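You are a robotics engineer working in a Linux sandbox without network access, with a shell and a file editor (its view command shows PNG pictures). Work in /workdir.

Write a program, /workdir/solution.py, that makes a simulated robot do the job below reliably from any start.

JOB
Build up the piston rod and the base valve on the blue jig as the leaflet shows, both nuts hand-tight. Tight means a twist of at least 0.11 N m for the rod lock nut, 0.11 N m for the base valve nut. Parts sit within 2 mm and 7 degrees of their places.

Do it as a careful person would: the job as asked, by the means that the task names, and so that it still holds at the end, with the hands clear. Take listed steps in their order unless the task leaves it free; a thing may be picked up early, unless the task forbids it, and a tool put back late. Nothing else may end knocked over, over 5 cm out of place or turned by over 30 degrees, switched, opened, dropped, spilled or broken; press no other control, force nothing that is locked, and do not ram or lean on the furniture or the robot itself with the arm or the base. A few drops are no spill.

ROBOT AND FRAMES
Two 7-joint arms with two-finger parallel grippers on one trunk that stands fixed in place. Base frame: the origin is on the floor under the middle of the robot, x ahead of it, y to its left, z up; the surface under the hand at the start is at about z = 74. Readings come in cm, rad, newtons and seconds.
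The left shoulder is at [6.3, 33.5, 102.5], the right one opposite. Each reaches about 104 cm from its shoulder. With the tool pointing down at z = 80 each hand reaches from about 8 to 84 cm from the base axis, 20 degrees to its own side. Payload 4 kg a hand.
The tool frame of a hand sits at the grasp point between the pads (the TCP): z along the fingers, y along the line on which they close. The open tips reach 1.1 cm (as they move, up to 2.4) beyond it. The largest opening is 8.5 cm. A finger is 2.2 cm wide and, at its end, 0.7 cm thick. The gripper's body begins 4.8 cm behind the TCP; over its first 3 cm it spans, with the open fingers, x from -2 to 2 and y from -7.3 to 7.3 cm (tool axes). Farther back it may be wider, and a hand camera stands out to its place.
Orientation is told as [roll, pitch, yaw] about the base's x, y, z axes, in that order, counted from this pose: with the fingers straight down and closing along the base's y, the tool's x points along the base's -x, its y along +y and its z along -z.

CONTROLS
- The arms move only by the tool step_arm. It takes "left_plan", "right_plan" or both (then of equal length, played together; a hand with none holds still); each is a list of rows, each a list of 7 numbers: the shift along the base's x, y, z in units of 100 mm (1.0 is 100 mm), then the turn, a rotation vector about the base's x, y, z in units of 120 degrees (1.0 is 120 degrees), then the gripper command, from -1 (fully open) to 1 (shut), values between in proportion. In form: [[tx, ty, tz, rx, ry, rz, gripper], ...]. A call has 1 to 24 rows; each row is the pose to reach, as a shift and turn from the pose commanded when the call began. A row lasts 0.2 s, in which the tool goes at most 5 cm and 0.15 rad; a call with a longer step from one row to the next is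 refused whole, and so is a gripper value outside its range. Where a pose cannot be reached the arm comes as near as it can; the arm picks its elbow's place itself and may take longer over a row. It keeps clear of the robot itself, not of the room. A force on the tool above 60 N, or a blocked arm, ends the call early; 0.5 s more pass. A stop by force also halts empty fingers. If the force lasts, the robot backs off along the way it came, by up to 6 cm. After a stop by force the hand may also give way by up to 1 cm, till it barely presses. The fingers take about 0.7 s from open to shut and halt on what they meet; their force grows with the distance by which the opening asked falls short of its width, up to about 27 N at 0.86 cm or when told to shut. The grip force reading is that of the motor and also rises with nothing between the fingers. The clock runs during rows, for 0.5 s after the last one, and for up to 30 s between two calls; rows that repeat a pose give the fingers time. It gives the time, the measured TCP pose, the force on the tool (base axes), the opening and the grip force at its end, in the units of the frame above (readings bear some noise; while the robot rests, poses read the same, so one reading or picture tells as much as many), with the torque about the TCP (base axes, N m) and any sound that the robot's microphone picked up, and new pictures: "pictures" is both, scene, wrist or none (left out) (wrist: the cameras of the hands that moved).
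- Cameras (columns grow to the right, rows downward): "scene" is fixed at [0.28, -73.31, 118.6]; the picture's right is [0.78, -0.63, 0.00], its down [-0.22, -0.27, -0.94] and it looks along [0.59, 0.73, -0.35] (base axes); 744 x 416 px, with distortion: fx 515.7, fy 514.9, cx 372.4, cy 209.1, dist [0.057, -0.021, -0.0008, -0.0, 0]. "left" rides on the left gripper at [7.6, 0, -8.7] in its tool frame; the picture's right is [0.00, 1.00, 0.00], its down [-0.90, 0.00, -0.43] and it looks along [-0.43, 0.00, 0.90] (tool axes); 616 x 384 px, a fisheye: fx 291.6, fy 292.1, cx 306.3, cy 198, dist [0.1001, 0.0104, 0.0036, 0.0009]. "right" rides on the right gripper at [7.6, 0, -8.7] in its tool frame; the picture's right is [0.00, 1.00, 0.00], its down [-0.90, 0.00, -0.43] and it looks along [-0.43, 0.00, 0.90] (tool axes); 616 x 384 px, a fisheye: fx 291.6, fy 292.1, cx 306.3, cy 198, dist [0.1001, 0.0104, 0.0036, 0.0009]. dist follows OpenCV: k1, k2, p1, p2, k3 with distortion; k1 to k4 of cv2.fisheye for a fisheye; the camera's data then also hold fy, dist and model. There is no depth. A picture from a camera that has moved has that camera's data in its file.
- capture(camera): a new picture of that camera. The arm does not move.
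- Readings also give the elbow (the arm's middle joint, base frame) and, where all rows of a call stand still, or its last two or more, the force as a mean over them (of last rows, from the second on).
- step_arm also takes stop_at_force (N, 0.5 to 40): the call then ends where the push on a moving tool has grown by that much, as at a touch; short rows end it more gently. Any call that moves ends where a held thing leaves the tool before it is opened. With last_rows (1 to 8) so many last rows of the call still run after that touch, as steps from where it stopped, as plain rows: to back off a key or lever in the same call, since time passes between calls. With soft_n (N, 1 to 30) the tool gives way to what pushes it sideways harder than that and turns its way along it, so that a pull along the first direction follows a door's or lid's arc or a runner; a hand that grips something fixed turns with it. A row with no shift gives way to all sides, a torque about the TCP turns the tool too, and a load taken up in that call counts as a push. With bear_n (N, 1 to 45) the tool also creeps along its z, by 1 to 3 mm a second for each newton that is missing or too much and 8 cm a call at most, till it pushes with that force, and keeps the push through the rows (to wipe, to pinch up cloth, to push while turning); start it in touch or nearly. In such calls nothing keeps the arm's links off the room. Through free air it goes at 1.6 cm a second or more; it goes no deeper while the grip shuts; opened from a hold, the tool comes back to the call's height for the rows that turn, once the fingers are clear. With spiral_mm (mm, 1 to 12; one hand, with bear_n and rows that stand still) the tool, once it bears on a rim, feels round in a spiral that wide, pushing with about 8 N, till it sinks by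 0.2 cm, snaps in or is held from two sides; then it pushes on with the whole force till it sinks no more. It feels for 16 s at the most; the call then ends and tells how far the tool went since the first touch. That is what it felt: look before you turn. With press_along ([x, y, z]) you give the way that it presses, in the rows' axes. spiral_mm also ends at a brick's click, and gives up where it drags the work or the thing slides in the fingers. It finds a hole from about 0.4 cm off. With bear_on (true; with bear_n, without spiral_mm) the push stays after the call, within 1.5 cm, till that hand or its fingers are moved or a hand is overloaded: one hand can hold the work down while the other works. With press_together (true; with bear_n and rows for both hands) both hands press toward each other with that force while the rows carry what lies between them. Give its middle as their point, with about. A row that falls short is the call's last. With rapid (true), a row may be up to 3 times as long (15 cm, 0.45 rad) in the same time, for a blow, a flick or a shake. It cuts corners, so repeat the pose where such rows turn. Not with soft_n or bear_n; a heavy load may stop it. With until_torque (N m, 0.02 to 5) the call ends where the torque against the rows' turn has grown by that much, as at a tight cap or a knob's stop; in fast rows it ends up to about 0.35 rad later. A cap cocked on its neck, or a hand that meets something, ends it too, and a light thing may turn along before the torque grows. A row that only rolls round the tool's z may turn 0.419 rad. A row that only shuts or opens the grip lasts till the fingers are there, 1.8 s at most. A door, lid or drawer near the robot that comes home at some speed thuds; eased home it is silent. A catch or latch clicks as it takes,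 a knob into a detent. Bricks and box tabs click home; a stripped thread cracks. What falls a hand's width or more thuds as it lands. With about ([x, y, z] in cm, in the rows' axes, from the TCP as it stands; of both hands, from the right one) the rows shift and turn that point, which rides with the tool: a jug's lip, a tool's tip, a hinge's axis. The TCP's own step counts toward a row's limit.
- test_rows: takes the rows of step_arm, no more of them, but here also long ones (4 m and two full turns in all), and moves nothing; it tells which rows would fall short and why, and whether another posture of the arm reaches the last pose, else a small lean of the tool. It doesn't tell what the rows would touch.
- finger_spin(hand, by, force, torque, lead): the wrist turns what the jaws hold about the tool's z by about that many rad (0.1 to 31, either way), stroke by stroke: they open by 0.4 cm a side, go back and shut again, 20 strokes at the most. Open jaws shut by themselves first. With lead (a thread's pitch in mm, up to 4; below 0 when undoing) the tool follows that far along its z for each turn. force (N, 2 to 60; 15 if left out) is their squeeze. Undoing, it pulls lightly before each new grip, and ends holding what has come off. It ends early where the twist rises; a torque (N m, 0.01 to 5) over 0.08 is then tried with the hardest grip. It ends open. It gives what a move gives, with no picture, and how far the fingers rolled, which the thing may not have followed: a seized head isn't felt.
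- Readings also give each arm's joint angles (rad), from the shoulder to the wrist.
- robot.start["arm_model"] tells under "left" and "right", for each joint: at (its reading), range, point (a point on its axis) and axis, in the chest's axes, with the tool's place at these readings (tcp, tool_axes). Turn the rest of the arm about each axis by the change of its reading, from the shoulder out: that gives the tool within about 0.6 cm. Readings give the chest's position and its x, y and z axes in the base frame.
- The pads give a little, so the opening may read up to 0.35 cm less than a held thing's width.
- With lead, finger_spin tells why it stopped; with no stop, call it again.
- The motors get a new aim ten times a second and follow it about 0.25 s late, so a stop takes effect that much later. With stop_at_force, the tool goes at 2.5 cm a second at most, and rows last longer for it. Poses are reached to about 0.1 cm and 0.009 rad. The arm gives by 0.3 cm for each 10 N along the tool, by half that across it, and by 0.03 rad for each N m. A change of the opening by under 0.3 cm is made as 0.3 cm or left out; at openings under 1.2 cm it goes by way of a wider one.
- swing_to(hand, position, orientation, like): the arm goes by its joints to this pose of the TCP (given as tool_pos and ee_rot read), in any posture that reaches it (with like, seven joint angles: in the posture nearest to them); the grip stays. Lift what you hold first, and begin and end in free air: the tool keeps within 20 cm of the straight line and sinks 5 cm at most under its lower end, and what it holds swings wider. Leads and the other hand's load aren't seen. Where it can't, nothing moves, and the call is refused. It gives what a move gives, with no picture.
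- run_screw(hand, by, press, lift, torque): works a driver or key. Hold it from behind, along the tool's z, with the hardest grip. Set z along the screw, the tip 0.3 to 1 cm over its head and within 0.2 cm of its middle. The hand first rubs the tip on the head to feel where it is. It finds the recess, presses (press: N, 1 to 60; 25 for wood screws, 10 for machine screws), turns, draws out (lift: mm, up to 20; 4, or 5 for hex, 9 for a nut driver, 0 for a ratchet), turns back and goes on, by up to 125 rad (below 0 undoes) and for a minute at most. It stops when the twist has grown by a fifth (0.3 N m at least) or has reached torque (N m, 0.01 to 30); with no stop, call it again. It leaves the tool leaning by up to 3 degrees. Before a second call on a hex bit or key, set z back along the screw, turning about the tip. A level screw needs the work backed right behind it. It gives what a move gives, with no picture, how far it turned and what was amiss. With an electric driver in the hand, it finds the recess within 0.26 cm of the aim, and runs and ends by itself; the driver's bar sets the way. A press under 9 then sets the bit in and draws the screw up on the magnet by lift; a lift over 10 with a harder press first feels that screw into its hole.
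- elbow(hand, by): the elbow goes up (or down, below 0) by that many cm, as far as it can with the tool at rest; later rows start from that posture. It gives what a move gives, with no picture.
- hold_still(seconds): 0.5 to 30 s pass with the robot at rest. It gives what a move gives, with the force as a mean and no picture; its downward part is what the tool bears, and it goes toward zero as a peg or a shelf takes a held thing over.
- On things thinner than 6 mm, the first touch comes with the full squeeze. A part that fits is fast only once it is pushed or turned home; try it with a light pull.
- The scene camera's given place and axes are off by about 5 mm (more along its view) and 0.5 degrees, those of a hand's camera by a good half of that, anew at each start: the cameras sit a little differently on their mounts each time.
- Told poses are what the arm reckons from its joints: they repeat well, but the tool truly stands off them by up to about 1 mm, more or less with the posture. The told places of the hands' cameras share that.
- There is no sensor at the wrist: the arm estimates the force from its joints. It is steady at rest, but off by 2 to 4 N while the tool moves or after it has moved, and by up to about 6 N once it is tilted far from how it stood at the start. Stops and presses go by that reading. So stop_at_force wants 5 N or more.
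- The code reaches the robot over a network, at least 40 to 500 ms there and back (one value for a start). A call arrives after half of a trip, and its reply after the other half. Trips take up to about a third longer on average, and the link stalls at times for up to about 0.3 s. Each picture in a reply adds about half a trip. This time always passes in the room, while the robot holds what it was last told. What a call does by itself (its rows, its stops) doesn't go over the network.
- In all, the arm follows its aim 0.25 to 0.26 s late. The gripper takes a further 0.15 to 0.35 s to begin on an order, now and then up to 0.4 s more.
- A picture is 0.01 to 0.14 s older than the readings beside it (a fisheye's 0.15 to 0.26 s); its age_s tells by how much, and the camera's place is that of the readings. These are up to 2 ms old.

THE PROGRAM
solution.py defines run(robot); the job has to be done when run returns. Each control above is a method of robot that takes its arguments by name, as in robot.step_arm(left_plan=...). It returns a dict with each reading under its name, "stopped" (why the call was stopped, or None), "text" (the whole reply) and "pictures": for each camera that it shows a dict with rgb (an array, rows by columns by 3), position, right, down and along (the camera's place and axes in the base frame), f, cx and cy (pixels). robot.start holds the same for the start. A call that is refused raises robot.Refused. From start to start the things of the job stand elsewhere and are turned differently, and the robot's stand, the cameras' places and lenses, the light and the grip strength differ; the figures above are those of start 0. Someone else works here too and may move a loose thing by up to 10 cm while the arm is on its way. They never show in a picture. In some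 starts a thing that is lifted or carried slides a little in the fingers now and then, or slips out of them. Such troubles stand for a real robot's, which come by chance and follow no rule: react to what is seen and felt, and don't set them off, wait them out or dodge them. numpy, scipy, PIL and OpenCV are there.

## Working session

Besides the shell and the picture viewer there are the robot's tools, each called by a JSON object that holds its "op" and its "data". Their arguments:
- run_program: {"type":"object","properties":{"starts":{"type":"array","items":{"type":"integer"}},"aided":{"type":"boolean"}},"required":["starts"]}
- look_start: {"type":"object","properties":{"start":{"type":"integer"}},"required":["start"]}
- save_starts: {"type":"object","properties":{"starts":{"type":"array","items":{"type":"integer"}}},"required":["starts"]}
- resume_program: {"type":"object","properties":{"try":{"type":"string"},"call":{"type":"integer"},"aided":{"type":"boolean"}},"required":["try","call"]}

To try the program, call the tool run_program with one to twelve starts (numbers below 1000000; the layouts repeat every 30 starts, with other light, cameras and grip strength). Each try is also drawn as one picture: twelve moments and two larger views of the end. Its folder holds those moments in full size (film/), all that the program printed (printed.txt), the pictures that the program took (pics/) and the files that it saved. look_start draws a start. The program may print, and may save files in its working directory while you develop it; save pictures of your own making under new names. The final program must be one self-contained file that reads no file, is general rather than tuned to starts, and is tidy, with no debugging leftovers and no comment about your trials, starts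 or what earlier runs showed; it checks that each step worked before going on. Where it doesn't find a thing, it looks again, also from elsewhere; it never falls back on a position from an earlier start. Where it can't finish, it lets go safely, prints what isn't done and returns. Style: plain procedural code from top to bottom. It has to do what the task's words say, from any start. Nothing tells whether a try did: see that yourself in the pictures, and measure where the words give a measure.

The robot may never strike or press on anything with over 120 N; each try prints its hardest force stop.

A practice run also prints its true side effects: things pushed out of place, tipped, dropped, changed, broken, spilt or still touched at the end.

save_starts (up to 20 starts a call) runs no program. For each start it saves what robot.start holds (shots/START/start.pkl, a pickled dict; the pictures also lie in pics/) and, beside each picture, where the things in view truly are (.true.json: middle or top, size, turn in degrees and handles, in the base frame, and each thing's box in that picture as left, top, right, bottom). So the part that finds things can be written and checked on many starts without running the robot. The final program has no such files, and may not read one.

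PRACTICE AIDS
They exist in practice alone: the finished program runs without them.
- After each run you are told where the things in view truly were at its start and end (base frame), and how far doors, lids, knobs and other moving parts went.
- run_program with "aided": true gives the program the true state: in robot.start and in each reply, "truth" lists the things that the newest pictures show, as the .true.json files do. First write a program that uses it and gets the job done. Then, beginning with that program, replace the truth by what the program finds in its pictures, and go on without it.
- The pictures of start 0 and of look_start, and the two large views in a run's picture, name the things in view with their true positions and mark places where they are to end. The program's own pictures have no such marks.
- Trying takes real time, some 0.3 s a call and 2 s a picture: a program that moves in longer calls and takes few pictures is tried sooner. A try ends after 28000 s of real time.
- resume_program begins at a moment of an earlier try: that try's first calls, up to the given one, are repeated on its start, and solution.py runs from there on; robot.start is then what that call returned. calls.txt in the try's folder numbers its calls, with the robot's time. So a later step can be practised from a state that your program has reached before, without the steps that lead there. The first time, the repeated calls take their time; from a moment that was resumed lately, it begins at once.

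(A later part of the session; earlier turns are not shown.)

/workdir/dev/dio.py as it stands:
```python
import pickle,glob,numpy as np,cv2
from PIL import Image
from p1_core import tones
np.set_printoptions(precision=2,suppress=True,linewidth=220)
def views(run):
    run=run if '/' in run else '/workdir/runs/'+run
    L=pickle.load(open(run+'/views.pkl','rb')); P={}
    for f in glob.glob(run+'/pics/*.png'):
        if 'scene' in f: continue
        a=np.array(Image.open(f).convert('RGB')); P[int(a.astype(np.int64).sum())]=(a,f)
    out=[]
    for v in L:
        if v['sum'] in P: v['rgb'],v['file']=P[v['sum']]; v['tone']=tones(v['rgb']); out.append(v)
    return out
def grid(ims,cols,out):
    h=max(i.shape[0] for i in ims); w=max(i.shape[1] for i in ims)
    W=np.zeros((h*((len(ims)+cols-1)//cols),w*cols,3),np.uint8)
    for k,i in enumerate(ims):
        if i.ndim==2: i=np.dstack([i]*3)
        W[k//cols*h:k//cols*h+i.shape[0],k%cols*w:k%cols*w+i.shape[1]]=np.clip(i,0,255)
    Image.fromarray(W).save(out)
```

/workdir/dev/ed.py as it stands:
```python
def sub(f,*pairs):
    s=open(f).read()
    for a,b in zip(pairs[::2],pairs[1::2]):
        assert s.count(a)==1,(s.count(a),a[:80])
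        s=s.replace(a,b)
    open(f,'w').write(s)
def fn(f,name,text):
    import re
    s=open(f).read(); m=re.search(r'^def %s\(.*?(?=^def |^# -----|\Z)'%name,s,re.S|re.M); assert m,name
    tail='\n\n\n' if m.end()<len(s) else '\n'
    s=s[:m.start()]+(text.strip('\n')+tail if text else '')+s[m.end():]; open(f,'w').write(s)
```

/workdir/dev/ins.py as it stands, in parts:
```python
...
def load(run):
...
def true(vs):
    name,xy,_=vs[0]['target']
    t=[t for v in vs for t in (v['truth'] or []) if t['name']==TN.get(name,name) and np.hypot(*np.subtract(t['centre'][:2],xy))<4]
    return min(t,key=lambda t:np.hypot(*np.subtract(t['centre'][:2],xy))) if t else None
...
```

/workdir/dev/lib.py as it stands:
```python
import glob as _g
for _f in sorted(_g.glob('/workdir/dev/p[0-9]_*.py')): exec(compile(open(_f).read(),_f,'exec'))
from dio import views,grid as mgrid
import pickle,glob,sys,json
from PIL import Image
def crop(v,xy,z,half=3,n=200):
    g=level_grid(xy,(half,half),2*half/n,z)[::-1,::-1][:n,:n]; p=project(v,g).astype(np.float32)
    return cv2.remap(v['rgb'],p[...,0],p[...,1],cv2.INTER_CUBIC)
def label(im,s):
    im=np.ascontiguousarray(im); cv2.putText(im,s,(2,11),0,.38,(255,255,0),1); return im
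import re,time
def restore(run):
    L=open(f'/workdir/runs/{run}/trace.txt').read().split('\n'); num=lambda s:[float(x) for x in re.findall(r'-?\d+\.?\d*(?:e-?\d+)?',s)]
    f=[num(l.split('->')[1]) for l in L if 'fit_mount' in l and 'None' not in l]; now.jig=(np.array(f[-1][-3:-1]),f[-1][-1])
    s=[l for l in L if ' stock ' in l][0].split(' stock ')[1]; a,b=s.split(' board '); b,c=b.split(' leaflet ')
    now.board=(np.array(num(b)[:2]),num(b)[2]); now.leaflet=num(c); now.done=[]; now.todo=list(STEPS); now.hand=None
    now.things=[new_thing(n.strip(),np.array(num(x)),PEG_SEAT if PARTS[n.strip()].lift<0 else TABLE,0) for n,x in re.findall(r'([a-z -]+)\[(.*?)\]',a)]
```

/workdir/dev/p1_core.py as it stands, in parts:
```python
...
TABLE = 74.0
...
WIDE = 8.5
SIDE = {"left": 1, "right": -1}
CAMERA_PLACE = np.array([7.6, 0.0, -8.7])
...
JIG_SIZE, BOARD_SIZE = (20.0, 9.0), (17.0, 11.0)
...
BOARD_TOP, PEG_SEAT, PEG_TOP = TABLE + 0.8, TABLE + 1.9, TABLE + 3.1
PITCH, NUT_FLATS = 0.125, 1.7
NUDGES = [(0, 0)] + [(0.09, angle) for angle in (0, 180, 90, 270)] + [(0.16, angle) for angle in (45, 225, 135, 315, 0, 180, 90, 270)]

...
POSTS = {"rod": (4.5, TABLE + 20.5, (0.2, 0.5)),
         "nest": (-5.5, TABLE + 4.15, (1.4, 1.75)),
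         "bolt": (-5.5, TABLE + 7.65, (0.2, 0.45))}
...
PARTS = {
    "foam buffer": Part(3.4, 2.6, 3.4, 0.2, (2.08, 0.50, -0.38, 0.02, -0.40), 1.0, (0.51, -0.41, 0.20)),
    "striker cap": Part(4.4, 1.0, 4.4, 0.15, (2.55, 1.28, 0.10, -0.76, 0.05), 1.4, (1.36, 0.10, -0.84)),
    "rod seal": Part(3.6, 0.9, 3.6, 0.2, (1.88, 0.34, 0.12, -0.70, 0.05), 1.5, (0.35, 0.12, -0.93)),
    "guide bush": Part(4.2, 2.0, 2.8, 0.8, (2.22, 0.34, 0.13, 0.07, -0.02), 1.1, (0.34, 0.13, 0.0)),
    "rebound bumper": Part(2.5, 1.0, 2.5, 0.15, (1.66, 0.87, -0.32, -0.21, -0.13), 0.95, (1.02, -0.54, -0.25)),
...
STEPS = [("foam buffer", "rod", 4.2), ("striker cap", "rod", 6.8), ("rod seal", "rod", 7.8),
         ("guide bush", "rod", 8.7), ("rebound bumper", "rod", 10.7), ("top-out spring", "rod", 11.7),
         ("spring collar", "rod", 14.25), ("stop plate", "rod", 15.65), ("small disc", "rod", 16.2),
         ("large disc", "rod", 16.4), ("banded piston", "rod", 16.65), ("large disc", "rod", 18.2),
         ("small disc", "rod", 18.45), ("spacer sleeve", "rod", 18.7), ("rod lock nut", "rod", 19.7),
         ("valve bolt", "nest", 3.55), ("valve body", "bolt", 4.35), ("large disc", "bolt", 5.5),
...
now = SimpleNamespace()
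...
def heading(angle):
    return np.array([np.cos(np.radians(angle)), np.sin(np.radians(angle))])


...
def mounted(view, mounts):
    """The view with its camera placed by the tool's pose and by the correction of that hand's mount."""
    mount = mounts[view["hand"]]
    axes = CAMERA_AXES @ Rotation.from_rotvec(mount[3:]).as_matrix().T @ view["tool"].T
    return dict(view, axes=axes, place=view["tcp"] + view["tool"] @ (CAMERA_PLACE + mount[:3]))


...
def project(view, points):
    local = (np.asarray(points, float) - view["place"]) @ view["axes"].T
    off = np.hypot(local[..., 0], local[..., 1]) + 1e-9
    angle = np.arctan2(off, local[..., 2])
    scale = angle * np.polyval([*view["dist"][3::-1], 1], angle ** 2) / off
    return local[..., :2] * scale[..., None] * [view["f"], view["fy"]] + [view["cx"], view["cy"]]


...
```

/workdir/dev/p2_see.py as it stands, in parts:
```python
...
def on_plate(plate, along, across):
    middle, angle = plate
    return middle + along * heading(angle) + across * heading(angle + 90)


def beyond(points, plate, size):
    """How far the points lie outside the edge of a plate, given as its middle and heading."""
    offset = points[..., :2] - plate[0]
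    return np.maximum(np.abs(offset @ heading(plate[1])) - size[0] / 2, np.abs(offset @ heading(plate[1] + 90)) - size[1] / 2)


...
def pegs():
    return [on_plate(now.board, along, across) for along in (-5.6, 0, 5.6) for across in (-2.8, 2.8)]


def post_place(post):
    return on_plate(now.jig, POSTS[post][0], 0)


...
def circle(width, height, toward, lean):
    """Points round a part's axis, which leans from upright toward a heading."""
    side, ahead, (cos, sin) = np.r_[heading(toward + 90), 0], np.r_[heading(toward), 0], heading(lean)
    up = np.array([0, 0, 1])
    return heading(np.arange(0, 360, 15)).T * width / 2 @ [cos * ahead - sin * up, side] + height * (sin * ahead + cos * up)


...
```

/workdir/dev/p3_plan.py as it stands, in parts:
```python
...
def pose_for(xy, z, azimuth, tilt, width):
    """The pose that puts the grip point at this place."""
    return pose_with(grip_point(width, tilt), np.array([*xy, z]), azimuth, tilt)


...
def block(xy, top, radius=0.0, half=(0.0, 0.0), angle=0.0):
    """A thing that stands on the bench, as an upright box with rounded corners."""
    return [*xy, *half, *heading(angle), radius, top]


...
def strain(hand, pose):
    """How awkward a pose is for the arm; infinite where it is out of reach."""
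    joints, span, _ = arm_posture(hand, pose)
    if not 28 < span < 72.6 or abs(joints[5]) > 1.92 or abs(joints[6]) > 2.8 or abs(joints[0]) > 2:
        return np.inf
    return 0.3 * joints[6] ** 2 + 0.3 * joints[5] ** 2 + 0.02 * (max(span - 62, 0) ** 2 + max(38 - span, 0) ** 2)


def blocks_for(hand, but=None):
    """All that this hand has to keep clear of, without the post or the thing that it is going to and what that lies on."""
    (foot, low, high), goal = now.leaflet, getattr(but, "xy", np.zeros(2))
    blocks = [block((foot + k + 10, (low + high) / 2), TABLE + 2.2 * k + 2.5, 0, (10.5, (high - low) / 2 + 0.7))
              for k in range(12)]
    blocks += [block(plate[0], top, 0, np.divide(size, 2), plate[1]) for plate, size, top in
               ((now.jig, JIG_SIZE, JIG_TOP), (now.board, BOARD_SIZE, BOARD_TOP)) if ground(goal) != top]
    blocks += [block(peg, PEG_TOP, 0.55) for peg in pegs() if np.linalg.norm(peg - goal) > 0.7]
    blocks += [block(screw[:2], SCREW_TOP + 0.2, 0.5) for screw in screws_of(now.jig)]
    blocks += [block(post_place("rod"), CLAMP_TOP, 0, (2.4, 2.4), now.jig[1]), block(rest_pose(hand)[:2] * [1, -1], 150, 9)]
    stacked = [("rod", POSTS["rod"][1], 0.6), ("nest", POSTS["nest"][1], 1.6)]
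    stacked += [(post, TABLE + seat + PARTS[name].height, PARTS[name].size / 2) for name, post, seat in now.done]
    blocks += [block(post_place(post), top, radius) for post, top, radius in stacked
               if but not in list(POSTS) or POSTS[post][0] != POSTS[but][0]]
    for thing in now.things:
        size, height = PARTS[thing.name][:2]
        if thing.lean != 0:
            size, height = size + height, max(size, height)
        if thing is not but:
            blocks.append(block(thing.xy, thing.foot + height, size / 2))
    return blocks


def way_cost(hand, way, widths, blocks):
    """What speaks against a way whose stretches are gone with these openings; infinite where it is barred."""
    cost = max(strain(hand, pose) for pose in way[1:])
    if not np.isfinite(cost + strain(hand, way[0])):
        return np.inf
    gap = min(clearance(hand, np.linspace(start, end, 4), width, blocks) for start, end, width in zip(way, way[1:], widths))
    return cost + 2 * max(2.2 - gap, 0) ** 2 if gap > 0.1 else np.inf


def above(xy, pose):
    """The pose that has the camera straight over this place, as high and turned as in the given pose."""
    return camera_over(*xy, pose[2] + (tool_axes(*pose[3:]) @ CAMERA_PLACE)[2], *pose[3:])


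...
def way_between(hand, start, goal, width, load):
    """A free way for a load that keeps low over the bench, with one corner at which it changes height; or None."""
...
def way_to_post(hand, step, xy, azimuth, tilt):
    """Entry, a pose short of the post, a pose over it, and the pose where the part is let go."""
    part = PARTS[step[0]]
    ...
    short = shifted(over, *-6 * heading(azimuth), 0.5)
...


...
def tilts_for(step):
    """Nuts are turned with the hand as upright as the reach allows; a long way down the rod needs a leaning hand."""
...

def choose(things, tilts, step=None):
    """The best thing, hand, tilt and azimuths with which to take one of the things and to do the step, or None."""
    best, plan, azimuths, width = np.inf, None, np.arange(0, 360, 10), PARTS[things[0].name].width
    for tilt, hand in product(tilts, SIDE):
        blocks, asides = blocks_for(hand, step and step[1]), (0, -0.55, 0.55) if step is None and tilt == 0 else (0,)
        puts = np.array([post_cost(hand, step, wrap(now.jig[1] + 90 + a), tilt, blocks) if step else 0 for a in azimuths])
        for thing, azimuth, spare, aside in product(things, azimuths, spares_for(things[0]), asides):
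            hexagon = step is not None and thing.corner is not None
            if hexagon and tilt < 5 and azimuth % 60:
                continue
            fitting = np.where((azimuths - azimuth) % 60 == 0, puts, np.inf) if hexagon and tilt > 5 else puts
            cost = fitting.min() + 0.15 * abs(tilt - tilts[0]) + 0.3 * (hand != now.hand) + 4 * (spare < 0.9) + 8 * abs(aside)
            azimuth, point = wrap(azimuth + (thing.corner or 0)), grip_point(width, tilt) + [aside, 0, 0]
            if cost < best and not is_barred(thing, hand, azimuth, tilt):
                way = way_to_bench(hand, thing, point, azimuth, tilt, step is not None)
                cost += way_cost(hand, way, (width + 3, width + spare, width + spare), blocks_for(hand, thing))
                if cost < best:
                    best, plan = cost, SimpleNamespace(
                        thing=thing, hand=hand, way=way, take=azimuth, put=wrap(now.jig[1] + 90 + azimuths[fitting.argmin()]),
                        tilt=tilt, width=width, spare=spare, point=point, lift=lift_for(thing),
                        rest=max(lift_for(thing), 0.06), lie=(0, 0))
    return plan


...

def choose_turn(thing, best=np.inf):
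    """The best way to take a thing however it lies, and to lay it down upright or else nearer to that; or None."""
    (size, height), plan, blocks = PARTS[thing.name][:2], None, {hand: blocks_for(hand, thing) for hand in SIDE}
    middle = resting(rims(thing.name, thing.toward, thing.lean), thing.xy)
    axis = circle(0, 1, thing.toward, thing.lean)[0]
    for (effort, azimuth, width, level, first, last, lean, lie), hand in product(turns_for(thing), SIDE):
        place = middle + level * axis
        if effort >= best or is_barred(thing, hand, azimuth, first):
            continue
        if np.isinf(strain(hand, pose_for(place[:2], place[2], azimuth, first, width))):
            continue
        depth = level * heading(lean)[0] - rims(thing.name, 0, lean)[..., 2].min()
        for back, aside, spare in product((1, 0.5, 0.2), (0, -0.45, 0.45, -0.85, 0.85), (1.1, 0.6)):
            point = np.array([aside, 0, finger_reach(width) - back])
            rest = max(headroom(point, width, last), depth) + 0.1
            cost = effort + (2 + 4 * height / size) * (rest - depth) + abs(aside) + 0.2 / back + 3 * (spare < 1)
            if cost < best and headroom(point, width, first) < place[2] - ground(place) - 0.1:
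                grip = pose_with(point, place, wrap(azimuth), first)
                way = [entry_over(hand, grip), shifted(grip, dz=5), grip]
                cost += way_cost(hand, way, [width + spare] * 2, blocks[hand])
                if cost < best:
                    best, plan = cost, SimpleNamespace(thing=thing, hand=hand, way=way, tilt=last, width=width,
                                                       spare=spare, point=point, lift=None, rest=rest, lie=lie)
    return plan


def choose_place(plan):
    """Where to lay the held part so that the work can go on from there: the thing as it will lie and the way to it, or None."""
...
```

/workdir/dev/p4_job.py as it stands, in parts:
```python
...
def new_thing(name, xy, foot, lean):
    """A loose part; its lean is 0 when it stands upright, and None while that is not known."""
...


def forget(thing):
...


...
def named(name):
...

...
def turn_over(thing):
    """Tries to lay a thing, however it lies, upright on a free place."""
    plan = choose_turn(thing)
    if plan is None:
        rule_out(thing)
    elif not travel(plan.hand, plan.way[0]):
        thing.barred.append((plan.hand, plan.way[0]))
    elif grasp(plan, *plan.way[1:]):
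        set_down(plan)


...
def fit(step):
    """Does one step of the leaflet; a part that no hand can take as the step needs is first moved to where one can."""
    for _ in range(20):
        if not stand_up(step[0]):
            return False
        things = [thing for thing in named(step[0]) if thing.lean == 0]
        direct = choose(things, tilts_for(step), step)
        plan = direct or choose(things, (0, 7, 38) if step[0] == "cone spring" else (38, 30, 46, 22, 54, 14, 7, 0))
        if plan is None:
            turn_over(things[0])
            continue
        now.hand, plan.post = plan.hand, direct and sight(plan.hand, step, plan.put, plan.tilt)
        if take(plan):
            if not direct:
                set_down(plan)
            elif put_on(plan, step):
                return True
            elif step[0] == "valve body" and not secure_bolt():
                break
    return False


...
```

```bash
cd /workdir/dev; cat e45.py; cat e46.py | head -30
```

```text
# offline feasibility of all steps on all layouts
from lib import *
import lib
from multiprocessing import Pool
R={}
for d in sorted(glob.glob('/workdir/runs/03[0-9]_*')):
    try:
        restore(d.split('/')[-1])
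        if len(now.things)==20: R[int(d.split('start')[1])%30]=d.split('/')[-1]
    except Exception as e: pass
def f(k):
    restore(R[k]); out=[]; t0=time.time()
    for step in STEPS:
        things=named(step[0]); direct=choose(things,tilts_for(step),step); plan=direct
        if not direct:
            plan=choose(things,(0, 7, 38) if step[0] == "cone spring" else (38, 30, 46, 22, 54, 14, 7, 0))
            if plan is None:
                p=choose_turn(things[0]); out.append(f'{step[0]}{things[0].xy.round()}:NONE turn {p is not None}'); forget(things[0])
            else:
                forget(plan.thing); lib.pose_of=lambda h:plan.way[2]; r=choose_place(plan)
                ok=r is not None and choose([r[0]],tilts_for(step),step) is not None
                out.append(f'{step[0].split()[-1]}:move t{plan.tilt}'+('' if ok else ' NOPLACE'))
        if plan:
            forget(plan.thing); now.hand=plan.hand
            g=min(clearance(plan.hand,np.linspace(a,b,4),w,blocks_for(plan.hand,plan.thing)) for a,b,w in zip(plan.way,plan.way[1:],(plan.width+3,plan.width+plan.spare,plan.width+plan.spare)))
            if g<.3: out.append(f'{step[0].split()[-1]}:gap{g:.2f}')
        now.done.append(now.todo.pop(0))
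    return f'{k} {R[k][:3]} jig {now.jig[0].round()} '+' '.join(out)+f' {time.time()-t0:.0f}s'
if __name__=='__main__':
    print(sorted(set(range(30))-set(R)))
    with Pool(2) as p:
        for o in p.imap(f,[int(a) for a in sys.argv[1:]] or sorted(R)): print(o,flush=True)
# planner stress test: parts at awkward places
from e45 import *
def g(seed):
    rng=np.random.default_rng(seed); k=rng.choice(sorted(R)); restore(R[k]); i=rng.choice([i for i,s in enumerate(STEPS) if PARTS[s[0]].lift>0])
    for step in STEPS[:i]: forget(named(step[0])[0]); now.done.append(now.todo.pop(0))
    step=STEPS[i]; th=named(step[0])[0]; r=PARTS[step[0]].size/2; kind=rng.choice(['jig','board','leaf'],p=[.5,.2,.3])
    while True:
        xy=rng.uniform([30,-55],[95,55]); f,lo,hi=now.leaflet
        d=dict(jig=beyond(xy,now.jig,JIG_SIZE)-r,board=beyond(xy,now.board,BOARD_SIZE)-r,leaf=max(f-xy[0],lo-xy[1],xy[1]-hi)-r)
        if min(d.values())>.05 and d[kind]<1.5 and np.hypot(xy[0]-6,abs(xy[1])-33)<90 and all(np.linalg.norm(xy-t.xy)>5 for t in now.things if t is not th): break
    th.xy=xy; res='direct'
    if not choose([th],tilts_for(step),step):
        res='move'; plan=choose([th],(0, 7, 38) if step[0] == "cone spring" else (38, 30, 46, 22, 54, 14, 7, 0))
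        if plan is None: plan=choose_turn(th); res='turn' if plan else 'NONE'
        if plan:
            forget(th); lib.pose_of=lambda h:plan.way[-2]; r=choose_place(plan)
            if r is None or not choose([r[0]],tilts_for(step),step): res+=' NOPLACE'
    return kind,res,f'{seed} L{k} {step[0]} {kind} d{d[kind]:.1f} rel jig {(xy-now.jig[0]).round(1)} leaf {xy[0]-f:.1f},{xy[1]-lo:.1f},{xy[1]-hi:.1f} {res}'
if __name__=='__main__':
    from collections import Counter
    with Pool(2) as p: O=p.map(g,range(int(sys.argv[1]),int(sys.argv[2])),1)
    print(Counter(o[:2] for o in O)); [print(o[2]) for o in O if o[1] not in('direct','move')]
```

```bash
cd /workdir/dev; cat > e48a.py <<'EOF'
from lib import *
R={}
for d in sorted(glob.glob('/workdir/runs/03[0-9]_*')+glob.glob('/workdir/runs/04[01]_*')):
    try:
        restore(d.split('/')[-1])
        if len(now.things)==20: R[int(d.split('start')[1])%30]=d.split('/')[-1]
    except Exception as e: pass
if __name__=='__main__':
    rel={}; mins=[]
    for k in sorted(R):
        restore(R[k]); j=now.jig[0]; f,lo,hi=now.leaflet
        T=[t for t in now.things if t.foot==TABLE]
        dp=min(np.linalg.norm(a.xy-b.xy)-PARTS[a.name].size/2-PARTS[b.name].size/2 for a in T for b in T if a is not b)
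        dj=min(beyond(t.xy,now.jig,JIG_SIZE)-PARTS[t.name].size/2 for t in T); db=min(beyond(t.xy,now.board,BOARD_SIZE)-PARTS[t.name].size/2 for t in T)
        dl=min(max(f-t.xy[0],lo-t.xy[1],t.xy[1]-hi)-PARTS[t.name].size/2 for t in T)
        print(k,j.round(),'board',(now.board[0]-j).round(1),now.board[1],'leaf',np.round([f-j[0],lo-j[1],hi-j[1]],1),'min part %.1f jig %.1f board %.1f leaf %.1f'%(dp,dj,db,dl))
        for t in T: rel.setdefault(t.name,[]).append(t.xy-j)
    for n,a in rel.items(): a=np.array(a); print(n,a.min(0).round(),a.max(0).round(),a.mean(0).round(),a.std(0).round())
EOF
python e48a.py
```

```text
0 [60.  3.] board [  8.1 -26. ] 94.0 leaf [ 17.8 -38.4   4. ] min part 2.9 jig 3.7 board 4.1 leaf 3.3
1 [ 65. -12.] board [  3.3 -22. ] 102.0 leaf [ 17.7 -35.8   7.6] min part 2.8 jig 4.6 board 4.7 leaf 3.2
2 [65. -7.] board [  7.5 -21.4] 100.0 leaf [ 18.3 -34.3   8.5] min part 2.6 jig 3.1 board 4.2 leaf 5.5
3 [60. -7.] board [  5.9 -27.4] 66.0 leaf [ 18.2 -35.8   7.4] min part 2.5 jig 2.6 board 6.1 leaf 4.5
4 [60. 13.] board [  6.5 -26.3] 86.0 leaf [ 18.  -39.1   3.7] min part 3.1 jig 1.9 board 2.3 leaf 3.3
5 [60. -7.] board [  0.2 -26.8] 96.0 leaf [ 17.6 -37.1   6.8] min part 2.7 jig 1.8 board 4.3 leaf 5.0
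6 [65. -2.] board [  4.8 -29.4] 106.0 leaf [ 17.2 -36.9   5.7] min part 4.1 jig 3.0 board 6.2 leaf 5.3
7 [60.  3.] board [ -1.4 -28.1] 92.0 leaf [ 17.7 -36.6   6.6] min part 4.1 jig 1.6 board 6.2 leaf 3.5
8 [60. -7.] board [ 10.  -23.5] 94.0 leaf [ 18.1 -32.   10.9] min part 3.5 jig 2.1 board 10.9 leaf 3.9
9 [65. -2.] board [  2.7 -22.2] 74.0 leaf [ 17.3 -34.8   7.6] min part 4.0 jig 0.4 board 3.7 leaf 5.1
10 [65.  3.] board [  8.5 -29.1] 94.0 leaf [ 16.3 -32.1  11. ] min part 2.3 jig 2.4 board 4.7 leaf 6.0
11 [70.  3.] board [  1.3 -26.3] 82.0 leaf [ 17.  -35.6   7.2] min part 5.5 jig 4.7 board 1.3 leaf 3.4
12 [60.  3.] board [  8. -22.] 68.0 leaf [ 18.4 -36.9   5.7] min part 3.1 jig 0.4 board 4.4 leaf 5.6
13 [60.  3.] board [  6.5 -29.3] 82.0 leaf [ 17.2 -37.8   4.6] min part 2.9 jig 0.4 board 10.9 leaf 5.7
14 [65. -7.] board [  4.5 -26.8] 88.0 leaf [ 16.5 -38.8   4.7] min part 3.0 jig 3.2 board 9.8 leaf 1.3
15 [ 65. -12.] board [  7.5 -22.3] 72.0 leaf [ 17.7 -35.7   7.7] min part 2.0 jig 2.4 board 5.3 leaf 3.6
16 [ 65. -12.] board [  5.1 -24.3] 90.0 leaf [ 17.6 -40.    3.3] min part 3.3 jig 1.7 board 2.3 leaf 2.9
17 [60.  3.] board [  7.  -20.8] 118.0 leaf [ 17.5 -36.    7.4] min part 2.5 jig 0.3 board 6.9 leaf 1.4
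18 [65. -2.] board [  8.7 -22.8] 88.0 leaf [ 17.6 -35.    7.6] min part 3.5 jig 3.0 board 3.1 leaf 1.6
19 [60.  3.] board [ 10.4 -25. ] 90.0 leaf [ 18.7 -35.1   8. ] min part 3.0 jig 1.3 board 2.2 leaf 6.3
20 [60.  3.] board [  8.3 -27.2] 96.0 leaf [ 17.6 -33.6   9.6] min part 3.6 jig 2.1 board 2.3 leaf 2.7
21 [ 60. -12.] board [  9.6 -24.5] 90.0 leaf [ 17.8 -38.    6.1] min part 3.5 jig 1.7 board 6.2 leaf 2.1
22 [65. -2.] board [  5.7 -22.1] 120.0 leaf [ 16.5 -36.7   5.9] min part 3.0 jig 2.6 board 4.0 leaf 4.3
23 [60. -2.] board [  9.1 -25.8] 88.0 leaf [ 16.8 -46.2  -2.1] min part 2.8 jig 1.9 board 4.2 leaf 2.9
24 [65.  8.] board [  6.6 -24.4] 84.0 leaf [ 16.9 -36.6   6.2] min part 4.0 jig 4.6 board 6.0 leaf 2.4
25 [60.  3.] board [  4.4 -30.8] 90.0 leaf [ 17.4 -34.4   8.7] min part 4.0 jig 2.5 board 5.6 leaf 7.2
26 [60. -7.] board [  5.9 -28.2] 60.0 leaf [ 17.4 -37.8   6.4] min part 3.0 jig 3.1 board 7.2 leaf 2.1
27 [ 65. -12.] board [  8.2 -19.7] 102.0 leaf [ 17.3 -29.3  13.4] min part 2.8 jig 2.6 board 7.1 leaf 2.1
28 [60. 13.] board [  2.4 -27.6] 90.0 leaf [ 17.2 -31.   12. ] min part 5.2 jig 2.0 board 3.5 leaf 4.1
29 [60. -7.] board [  6.8 -19.8] 112.0 leaf [ 18.4 -34.8   8.4] min part 2.6 jig 3.7 board 4.4 leaf 5.2
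cone spring [-21. -41.] [14.  7.] [ -8. -15.] [11. 15.]
valve body [-27. -40.] [15.  7.] [ -5. -20.] [11. 14.]
rod seal [-23.  -8.] [27. 44.] [-2. 18.] [13. 11.]
rebound bumper [-29. -14.] [29. 31.] [-1.  9.] [15. 13.]
guide bush [-28.  -6.] [24. 42.] [-1. 21.] [13. 13.]
valve bolt [-18. -46.] [11. 24.] [-5. -8.] [ 9. 18.]
banded piston [-25. -43.] [16. 18.] [-7. -9.] [11. 16.]
spacer sleeve [-27. -41.] [14.  8.] [ -7. -13.] [11. 12.]
striker cap [-28.  -8.] [27. 40.] [ 0. 20.] [14. 13.]
base valve nut [-30. -40.] [14. 10.] [ -6. -16.] [10. 13.]
rod lock nut [-19.  -1.] [22. 43.] [ 3. 22.] [11. 10.]
foam buffer [-19.   2.] [32. 40.] [-1. 23.] [13. 12.]
top-out spring [-21. -12.] [29. 45.] [ 6. 12.] [14. 16.]
spring collar [-22.  -5.] [18. 45.] [-2. 18.] [13. 13.]
```

```bash
cd /workdir/dev; cat > e48.py <<'EOF'
# offline feasibility on synthetic layouts
from e48a import *
import lib
from multiprocessing import Pool
REL={}
for k in R:
    restore(R[k])
    for t in now.things:
        if t.foot==TABLE: REL.setdefault(t.name,[]).append(t.xy-now.jig[0])
def make(seed):
    rng=np.random.default_rng(seed)
    j=np.array([rng.choice([55,60,65,70],p=[.04,.4,.4,.16]),rng.choice([-17,-12,-7,-2,3,8,13,18],p=[.04,.16,.17,.17,.17,.12,.13,.04])],float)
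    now.jig=(j,90.); c=j[1]+rng.uniform(-22,-8); f=j[0]+rng.uniform(16.3,18.7); now.leaflet=(f,c-21.5,c+21.5)
    while True:
        now.board=(j+rng.uniform([-1.5,-31],[10.5,-19.5]),rng.normal(90,16))
        cs=np.array([on_plate(now.board,a,b) for a in(-8.5,8.5) for b in(-5.5,5.5)])
        if beyond(cs,now.jig,JIG_SIZE).min()>.5 and cs[:,0].max()<f-.5: break
    now.done=[]; now.todo=list(STEPS); now.hand=None; P=pegs()
    P=[P[i] for i in np.lexsort(([p@heading(now.board[1]) for p in P],[round(p@heading(now.board[1]+90)) for p in P]))]
    now.things=[new_thing(n,p,PEG_SEAT,0) for n,p in zip(['large disc']*3+['stop plate','small disc','small disc'],P)]
    for n in REL:
        r=PARTS[n].size/2
        while True:
            xy=j+REL[n][rng.integers(30)]+rng.normal(0,4,2)
            if (beyond(xy,now.jig,JIG_SIZE)-r>.3 and beyond(xy,now.board,BOARD_SIZE)-r>1.2 and max(f-xy[0],c-21.5-xy[1],xy[1]-c-21.5)-r>1.2 and xy[0]>30 and abs(xy[1])<54
                and np.hypot(xy[0]-6,abs(xy[1])-33)<91 and all(np.linalg.norm(xy-t.xy)-r-PARTS[t.name].size/2>2 for t in now.things)): break
        now.things.append(new_thing(n,xy,TABLE,0))
    return rng
def f(seed):
    rng=make(seed); out=[]; t0=time.time()
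    for step in STEPS:
        things=named(step[0])
        if step[0].endswith(('nut','bolt')): things[0].corner=rng.uniform(-30,30)
        direct=choose(things,tilts_for(step),step); plan=direct
        if not direct:
            plan=choose(things,(0, 7, 38) if step[0] == "cone spring" else (38, 30, 46, 22, 54, 14, 7, 0)); how='move'
            if plan is None: plan=choose_turn(things[0]); how='turn'
            if plan is None: out.append(f'{step[0]}{things[0].xy.round()}:NONE'); forget(things[0])
            else:
                forget(plan.thing); lib.pose_of=lambda h:plan.way[-2]; r=choose_place(plan)
                direct=r is not None and choose([r[0]],tilts_for(step),step)
                out.append(f'{step[0].split()[-1]}:{how}'+('' if direct else ' NOPLACE'))
        if direct:
            plan=direct; forget(plan.thing); now.hand=h=plan.hand; xy=post_place(step[1])
            if way_between(h,plan.way[2],way_to_post(h,step,xy,plan.put,plan.tilt)[1],plan.width,PARTS[step[0]].size/2) is None: out.append(f'{step[0].split()[-1]}:high')
            sp=above(xy,pose_for(xy,POSTS[step[1]][1]+2.3,plan.put,plan.tilt,2))
            if np.isinf(strain(h,sp)): out.append(f'{step[0].split()[-1]}:nosight')
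        now.done.append(now.todo.pop(0))
    return f'{seed} jig {now.jig[0].round()} '+' '.join(out)+f' {time.time()-t0:.0f}s'
if __name__=='__main__':
    with Pool(2) as p:
        for o in p.imap(f,range(int(sys.argv[1]),int(sys.argv[2])) if len(sys.argv)==3 else [int(a) for a in sys.argv[2:]]): print(o,flush=True)
EOF
export OMP_NUM_THREADS=1 OPENBLAS_NUM_THREADS=1; timeout 560 python e48.py 0 40
```

```text
0 jig [65. -7.] nut:move cone spring[ 79. -22.]:NONE nut:move 28s
1 jig [65. 13.] nut:move 23s
2 jig [60. -7.]  20s
3 jig [60. -7.]  22s
4 jig [70. -2.] nut:move NOPLACE 41s
5 jig [65.  8.]  18s
6 jig [65. -7.] nut:move 22s
7 jig [65. 13.] rebound bumper[89. 26.]:NONE 25s
8 jig [60. 18.] body:high 18s
9 jig [70. -7.] nut:move NOPLACE 41s
10 jig [70. -7.] nut:move NOPLACE 41s
11 jig [60. -2.]  20s
12 jig [60. 13.]  20s
13 jig [70. 13.] nut:move 22s
14 jig [65. -7.] nut:move 20s
15 jig [65.  8.]  21s
16 jig [65. -2.] nut:move 22s
17 jig [ 70. -12.]  20s
18 jig [60.  8.]  19s
19 jig [60. 13.]  19s
20 jig [60. -2.]  19s
21 jig [65.  3.] nut:move spring:move 25s
22 jig [ 60. -12.]  23s
23 jig [65.  3.] spring:high 23s
24 jig [60. -2.]  20s
25 jig [ 60. -17.]  19s
26 jig [65. -7.] nut:move 21s
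27 jig [65. -7.] nut:move 20s
28 jig [70. 13.] nut:move nut:move 21s
29 jig [60. -2.] nut:high 19s
30 jig [60. -2.] nut:move 21s
31 jig [ 70. -12.] nut:move spring:move 25s
32 jig [60.  3.] nut:move 20s
33 jig [65.  3.] nut:move 24s
34 jig [55. 13.]  19s
35 jig [60. -2.]  19s
36 jig [60. -2.]  19s
37 jig [65.  3.] spring:high nut:move 19s
38 jig [65. -7.] nut:move 18s
39 jig [65. -2.]  19s
```

```bash
cd /workdir/dev; ls ../shots | head -40 | tr '\n' ' '; python - <<'EOF'
import json,glob
names=set()
for f in glob.glob('/workdir/shots/*/pics/*.true.json')+glob.glob('/workdir/shots/*/*.true.json'):
    d=json.load(open(f)); d=d if isinstance(d,list) else d.get('things',d)
    for t in d:
        if t['name'] not in names: names.add(t['name'])
print(names)
EOF
```

```text
0 1 10 11 12 13 14 15 16 17 18 19 2 20 21 22 23 24 25 26 27 28 29 3 4 5 6 7 8 9 {'rod seal', 'banded piston', 'valve body', 'top-out spring', 'spacer sleeve', 'stop plate', 'small valve disc', 'large valve disc', 'guide bush', 'rebound bumper', 'striker cap', 'spring collar', 'foam buffer'}
```

```bash
cd /workdir/dev; cat sv.py; ls ../runs/041_start383/film | head -20
```

```text
# sv.py RUN_startN:call:name ... : the first survey that ends after this call, with its spots and their costs for the name
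from lib import *
def surveys(run):
    V=views(run); S=[v for v in V if v['tag']=='survey']; return V,[S[i:i+12] for i in range(0,len(S),12)]
def setup(run,call):
    V,S=surveys(run); restore(run); now.mounts=V[-1]['mount']; now.not_there=[]; now.bare_pegs=[]; now.things=[]; now.first_map=None; now.leaflet=None
    take_stock(S[0]); s=next(s for s in S if s[-1]['call']>call); i=STEPS.index(s[0]['step']); now.done=STEPS[:i]; now.todo=STEPS[i:]
    return [mounted(v,now.mounts) for v in s]
def rgb(t): return np.clip(np.exp(np.dstack([t[...,2]+t[...,0]-.4,t[...,2],t[...,2]+t[...,1]-.1]))*130,0,255).astype(np.uint8)
if __name__=='__main__':
  ims=[]
  for a in sys.argv[1:]:
    run,call,name=a.split(':'); vs=setup(run,int(call)); tone,seen,grid=bench_map(vs); bench=bare_bench(tone,seen); im=np.ascontiguousarray(rgb(tone)[::-1,::-1])
    px=lambda xy:(int((70-xy[1])/CELL),int((104-xy[0])/CELL)); o=[]
    sp=small_things(tone,seen,bench,grid)
    for xy,l in sp: cv2.circle(im,px(xy),17,(255,255,0),1)
    for xy,t in new_patches(tone,seen,bench,grid):
        if all(np.linalg.norm(xy-x)>l[0]+.5 for x,l in sp): cv2.circle(im,px(xy),14,(255,0,255),1); o.append(f'{xy.round()}{unlikeness(name,xy,float(ground(xy)),np.r_[np.nan,t,np.nan]):.1f}')
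    print(a,' '.join(o)); ims.append(cv2.resize(label(im,a),None,fx=.68,fy=.68,interpolation=cv2.INTER_AREA))
  mgrid(ims,2,'/tmp/a.png')
00_0s.png
01_50s.png
02_99s.png
03_164s.png
04_251s.png
05_400s.png
06_549s.png
07_717s.png
08_886s.png
09_1094s.png
10_1348s.png
11_1594s.png
```

```bash
cd /workdir/dev; cat > e49.py <<'EOF'
from lib import *
ims=[]
for run in sys.argv[1:]:
    V=views(run); restore(run); S=[mounted(v,V[-1]['mount']) for v in V if v['tag']=='survey'][:12]; f,lo,hi=now.leaflet
    for k in (3,8):
        v=S[k]; im=cv2.resize(v['rgb'],None,fx=2,fy=2,interpolation=cv2.INTER_CUBIC)
        C=[(f,lo,74),(f,hi,74),(f+12,hi,74+26.4),(f+12,lo,74+26.4),(f,lo,74)]
        for a,b in zip(C,C[1:]):
            for p in project(v,np.linspace(a,b,30)): cv2.circle(im,tuple(int(x) for x in p*2+.5),1,(255,0,0),-1)
        ims.append(cv2.resize(im[:600],None,fx=.62,fy=.62,interpolation=cv2.INTER_AREA))
mgrid(ims,2,'/tmp/a.png')
EOF
python e49.py 041_start383 041_start388 040_start374
```

```text
(no output)
```

View /tmp/a.png

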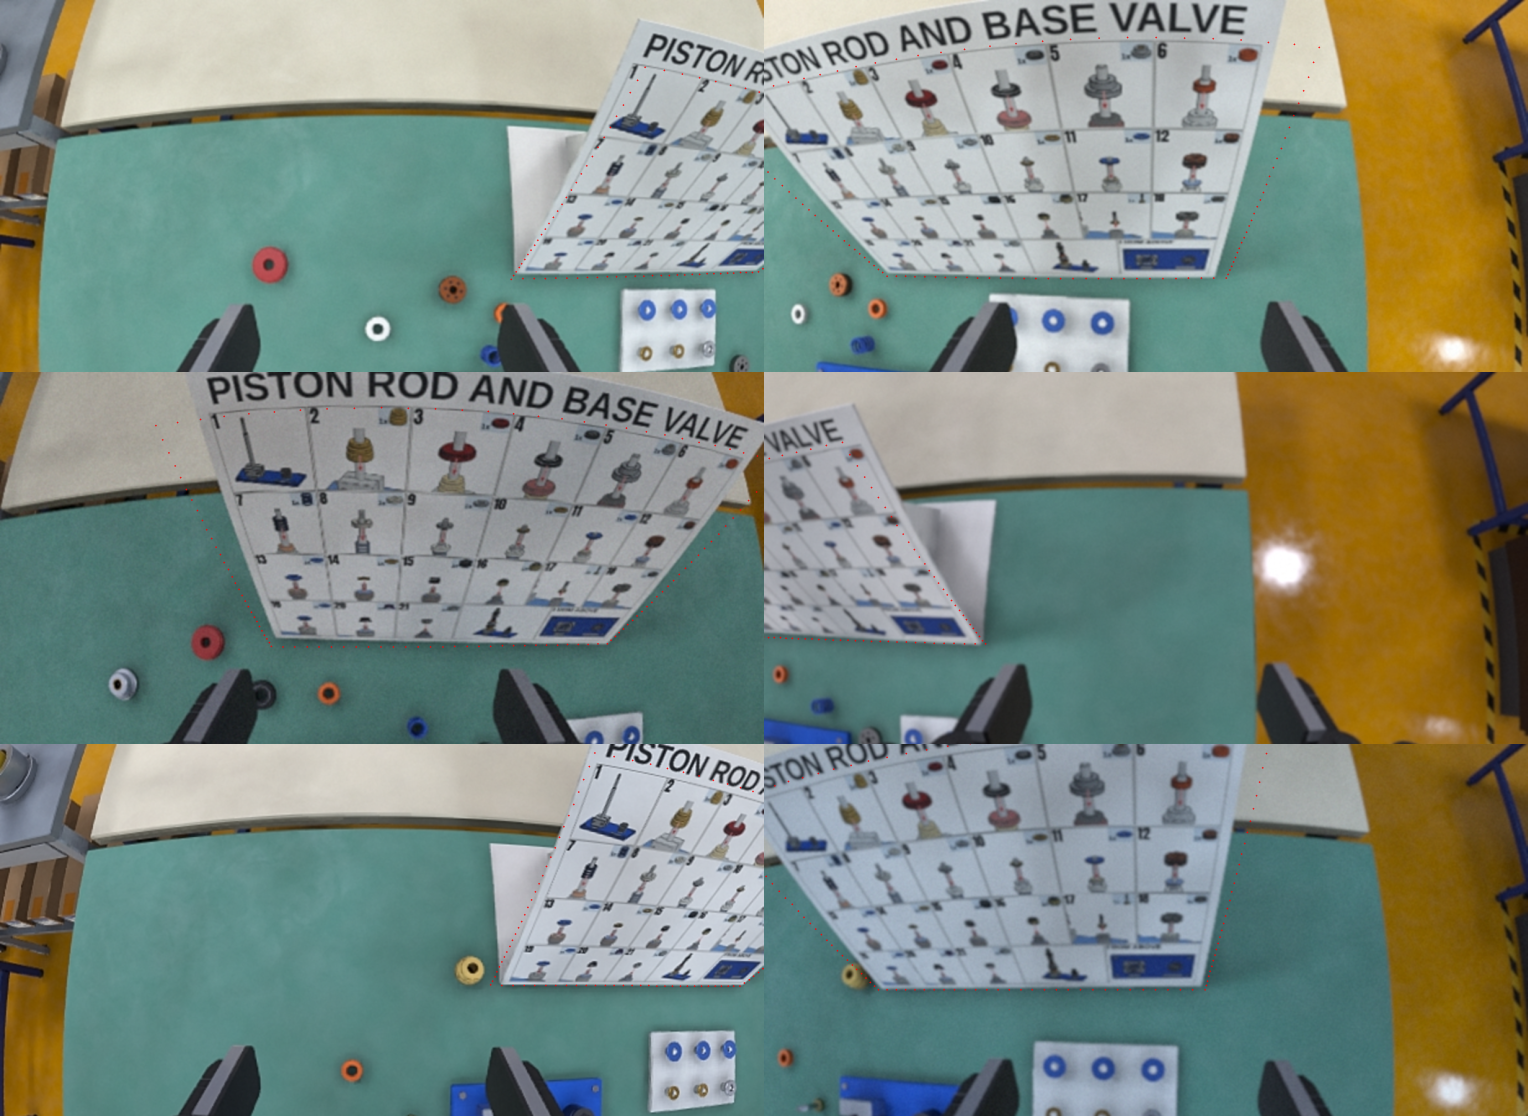

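```bash
cd /workdir/dev; cat > e50.py <<'EOF'
from lib import *
def back(v,px,fix,val,guess):
    free=[i for i in range(3) if i!=fix]
    def P(a): p=np.zeros(3); p[fix]=val; p[free]=a; return p
    r=optimize.least_squares(lambda a: project(v,P(a))-np.array(px)/1.24,np.array(guess,float)[free]); return P(r.x)
for run,L in (('041_start383',[(3,(518,273),(640,19),(508,126)),(8,(123,274),None,None),(8,(450,277),None,None)]),('041_start388',[(3,(277,265),None,None),(3,(607,271),None,None),(8,(218,271),(89,32),(233,129))])):
    V=views(run); restore(run); S=[mounted(v,V[-1]['mount']) for v in V if v['tag']=='survey'][:12]; print(run,now.leaflet)
    for k,b,t,far in L:
        B=back(S[k],b,2,74.2,(78,0,74)); print(' bottom',B, 'top',t and back(S[k],t,1,B[1],(90,0,100))-B,'far',far and back(S[k],far,2,74.2,(95,0,74))-B)
EOF
python e50.py
```

```text
041_start383 [76.85, -48.15, -4.05]
 bottom [77.53 -4.93 74.2 ] top [15.3   0.   26.01] far [19.22  0.11  0.  ]
 bottom [77.08 -4.24 74.2 ] top None far None
 bottom [ 76.93 -46.65  74.2 ] top None far None
041_start388 [77.15, -18.0, 25.05]
 bottom [78.28 24.26 74.2 ] top None far None
 bottom [ 77.21 -17.86  74.2 ] top None far None
 bottom [ 77.24 -17.63  74.2 ] top [15.27  0.   25.89] far [18.97 -0.6   0.  ]
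```

```bash
cd /workdir/dev; cat > /tmp/ed1.py <<'EOF'
import sys; sys.path.insert(0,'/workdir/dev')
from ed import *
sub('p3_plan.py','''    (foot, low, high), goal = now.leaflet, getattr(but, "xy", np.zeros(2))
    blocks = [block((foot + k + 10, (low + high) / 2), TABLE + 2.2 * k + 2.5, 0, (10.5, (high - low) / 2 + 0.7))
              for k in range(12)]
''','''    (foot, low, high), goal = now.leaflet, getattr(but, "xy", np.zeros(2))
    levels = np.linspace(0.3, np.sqrt(LEAFLET_HEIGHT), 12) ** 2
    blocks = [block((foot + LEAFLET_LEAN * under + 10, (low + high) / 2), TABLE + top, 0, (10.3, (high - low) / 2 + 0.3))
              for under, top in zip(levels, levels[1:])]
''')
sub('p1_core.py','''PITCH, NUT_FLATS = 0.125, 1.7
''','''LEAFLET_HEIGHT, LEAFLET_LEAN = 27.0, 0.56
PITCH, NUT_FLATS = 0.125, 1.7
''')
EOF
python /tmp/ed1.py; export OMP_NUM_THREADS=1 OPENBLAS_NUM_THREADS=1; timeout 100 python e48.py x 0 7; sed -i "s#glob.glob('/workdir/runs/03\[0-9\]_\*')#glob.glob('/workdir/runs/03[0-9]_*')#" e45.py; timeout 450 python e46.py 0 150
```

```text
0 jig [65. -7.] nut:move nut:move 21s
7 jig [65. 13.] bumper:turn 24s
Counter({(np.str_('jig'), 'direct'): 45, (np.str_('board'), 'direct'): 28, (np.str_('leaf'), 'direct'): 24, (np.str_('jig'), 'move'): 20, (np.str_('leaf'), 'NONE'): 13, (np.str_('leaf'), 'move'): 10, (np.str_('board'), 'move'): 7, (np.str_('jig'), 'NONE'): 1, (np.str_('board'), 'NONE'): 1, (np.str_('leaf'), 'turn'): 1})
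5 L20 valve body leaf d0.7 rel jig [ 29.9 -35.8] leaf 12.4,-2.5,-45.4 NONE
8 L21 rebound bumper leaf d0.9 rel jig [24.1  8.3] leaf 6.4,46.3,2.2 NONE
12 L18 guide bush leaf d0.8 rel jig [ 27.9 -38.1] leaf 10.4,-2.9,-45.5 NONE
13 L26 cone spring leaf d0.7 rel jig [ 23.9 -39.1] leaf 6.7,-1.7,-45.6 NONE
18 L26 top-out spring leaf d0.1 rel jig [22.1  7.7] leaf 4.9,45.1,1.2 NONE
31 L16 cone spring jig d0.4 rel jig [6.  4.3] leaf -11.8,44.4,0.9 NONE
45 L27 spacer sleeve board d0.1 rel jig [ 15.2 -24.2] leaf -1.8,5.5,-37.6 NONE
59 L23 spacer sleeve leaf d1.1 rel jig [ 21.9 -48. ] leaf 5.1,-2.0,-45.9 NONE
70 L19 top-out spring leaf d0.2 rel jig [31.1  9.3] leaf 12.5,44.4,1.3 NONE
78 L21 top-out spring leaf d0.6 rel jig [ 32.5 -39.7] leaf 14.7,-1.7,-45.8 NONE
96 L24 valve bolt leaf d1.2 rel jig [ 27.2 -38.7] leaf 10.3,-2.2,-44.9 NONE
98 L10 base valve nut leaf d0.4 rel jig [ 15.  -22.9] leaf -1.3,9.1,-33.9 NONE
105 L8 spacer sleeve leaf d0.1 rel jig [17.  -6.6] leaf -1.0,25.5,-17.6 turn
112 L5 striker cap leaf d0.4 rel jig [ 32.7 -39.4] leaf 14.9,-2.6,-46.1 NONE
119 L12 base valve nut leaf d0.2 rel jig [ 28.8 -38. ] leaf 10.5,-1.1,-43.7 NONE
141 L11 valve bolt leaf d0.5 rel jig [ 24.5 -37. ] leaf 7.4,-1.4,-44.2 NONE
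```

```bash
cd /workdir/dev; cat > /tmp/ed1.py <<'EOF'
import sys; sys.path.insert(0,'/workdir/dev')
from ed import *
sub('p3_plan.py','def way_cost(hand, way, widths, blocks):','def way_cost(hand, way, widths, blocks, least=CLEAR):',
'if gap > 0.1 else np.inf','if gap > least else np.inf',
'def choose(things, tilts, step=None):','def choose(things, tilts, step=None, least=CLEAR):',
'(width + 3, width + spare, width + spare), blocks_for(hand, thing))','(width + 3, width + spare, width + spare), blocks_for(hand, thing), least)',
'def choose_turn(thing, best=np.inf):','def choose_turn(thing, best=np.inf, least=CLEAR):',
'[width + spare] * 2, blocks[hand])','[width + spare] * 2, blocks[hand], least)')
sub('p1_core.py','''SIDE = {''','''CLEAR, TIGHT = 0.1, -0.7  # the least gap to the generously drawn obstacles: as a rule, and as a last resort
SIDE = {''')
sub('p4_job.py','''    plan = choose_turn(thing)
''','''    plan = choose_turn(thing) or choose_turn(thing, least=TIGHT)
''','''        plan = direct or choose(things, (0, 7, 38) if step[0] == "cone spring" else (38, 30, 46, 22, 54, 14, 7, 0))
''','''        plan = direct or choose(things, tilts) or choose(things, tilts, least=TIGHT)
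''','''    for _ in range(20):
        if not stand_up''','''    tilts = (0, 7, 38) if step[0] == "cone spring" else (38, 30, 46, 22, 54, 14, 7, 0)
    for _ in range(20):
        if not stand_up''')
sub('e46.py',"""        if plan is None: plan=choose_turn(th);""","""        if plan is None: plan=choose([th],(0, 7, 38) if step[0] == "cone spring" else (38, 30, 46, 22, 54, 14, 7, 0),least=TIGHT); res='tight'
        if plan is None: plan=choose_turn(th) or choose_turn(th,least=TIGHT);""")
sub('e48.py',"""            if plan is None: plan=choose_turn(things[0]); how='turn'""","""            if plan is None: plan=choose(things,(0, 7, 38) if step[0] == "cone spring" else (38, 30, 46, 22, 54, 14, 7, 0),least=TIGHT); how='tight'
            if plan is None: plan=choose_turn(things[0]) or choose_turn(things[0],least=TIGHT); how='turn'""",
"    now.jig=(j,90.);","    if j[0]==70 and j[1] in(-2,-7): j[0]=65\n    now.jig=(j,90.);")
EOF
python /tmp/ed1.py; export OMP_NUM_THREADS=1 OPENBLAS_NUM_THREADS=1; timeout 550 python e46.py 0 150; (python e48.py 40 200 > /tmp/e48.out 2>&1 &)
```

```text
Traceback (most recent call last):
  File "/tmp/ed1.py", line 9, in <module>
    sub('p1_core.py','''SIDE = {''','''CLEAR, TIGHT = 0.1, -0.7  # the least gap to the generously drawn obstacles: as a rule, and as a last resort
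    ~~~^^^^^^^^^^^^^^^^^^^^^^^^^^^^^^^^^^^^^^^^^^^^^^^^^^^^^^^^^^^^^^^^^^^^^^^^^^^^^^^^^^^^^^^^^^^^^^^^^^^^^^^^^^^^^^^^^^^^^^^^^^^^^^^^^^^^^^^^^^^^
  File "/workdir/dev/ed.py", line 4, in sub
    assert s.count(a)==1,(s.count(a),a[:80])
           ^^^^^^^^^^^^^
AssertionError: (2, 'SIDE = {')
Traceback (most recent call last):
  File "/workdir/dev/e46.py", line 2, in <module>
    from e45 import *
  File "/workdir/dev/e45.py", line 2, in <module>
    from lib import *
  File "/workdir/dev/lib.py", line 2, in <module>
    for _f in sorted(_g.glob('/workdir/dev/p[0-9]_*.py')): exec(compile(open(_f).read(),_f,'exec'))
                                                           ~~~~^^^^^^^^^^^^^^^^^^^^^^^^^^^^^^^^^^^^
  File "/workdir/dev/p3_plan.py", line 88, in <module>
    def way_cost(hand, way, widths, blocks, least=CLEAR):
                                                  ^^^^^
NameError: name 'CLEAR' is not defined
```

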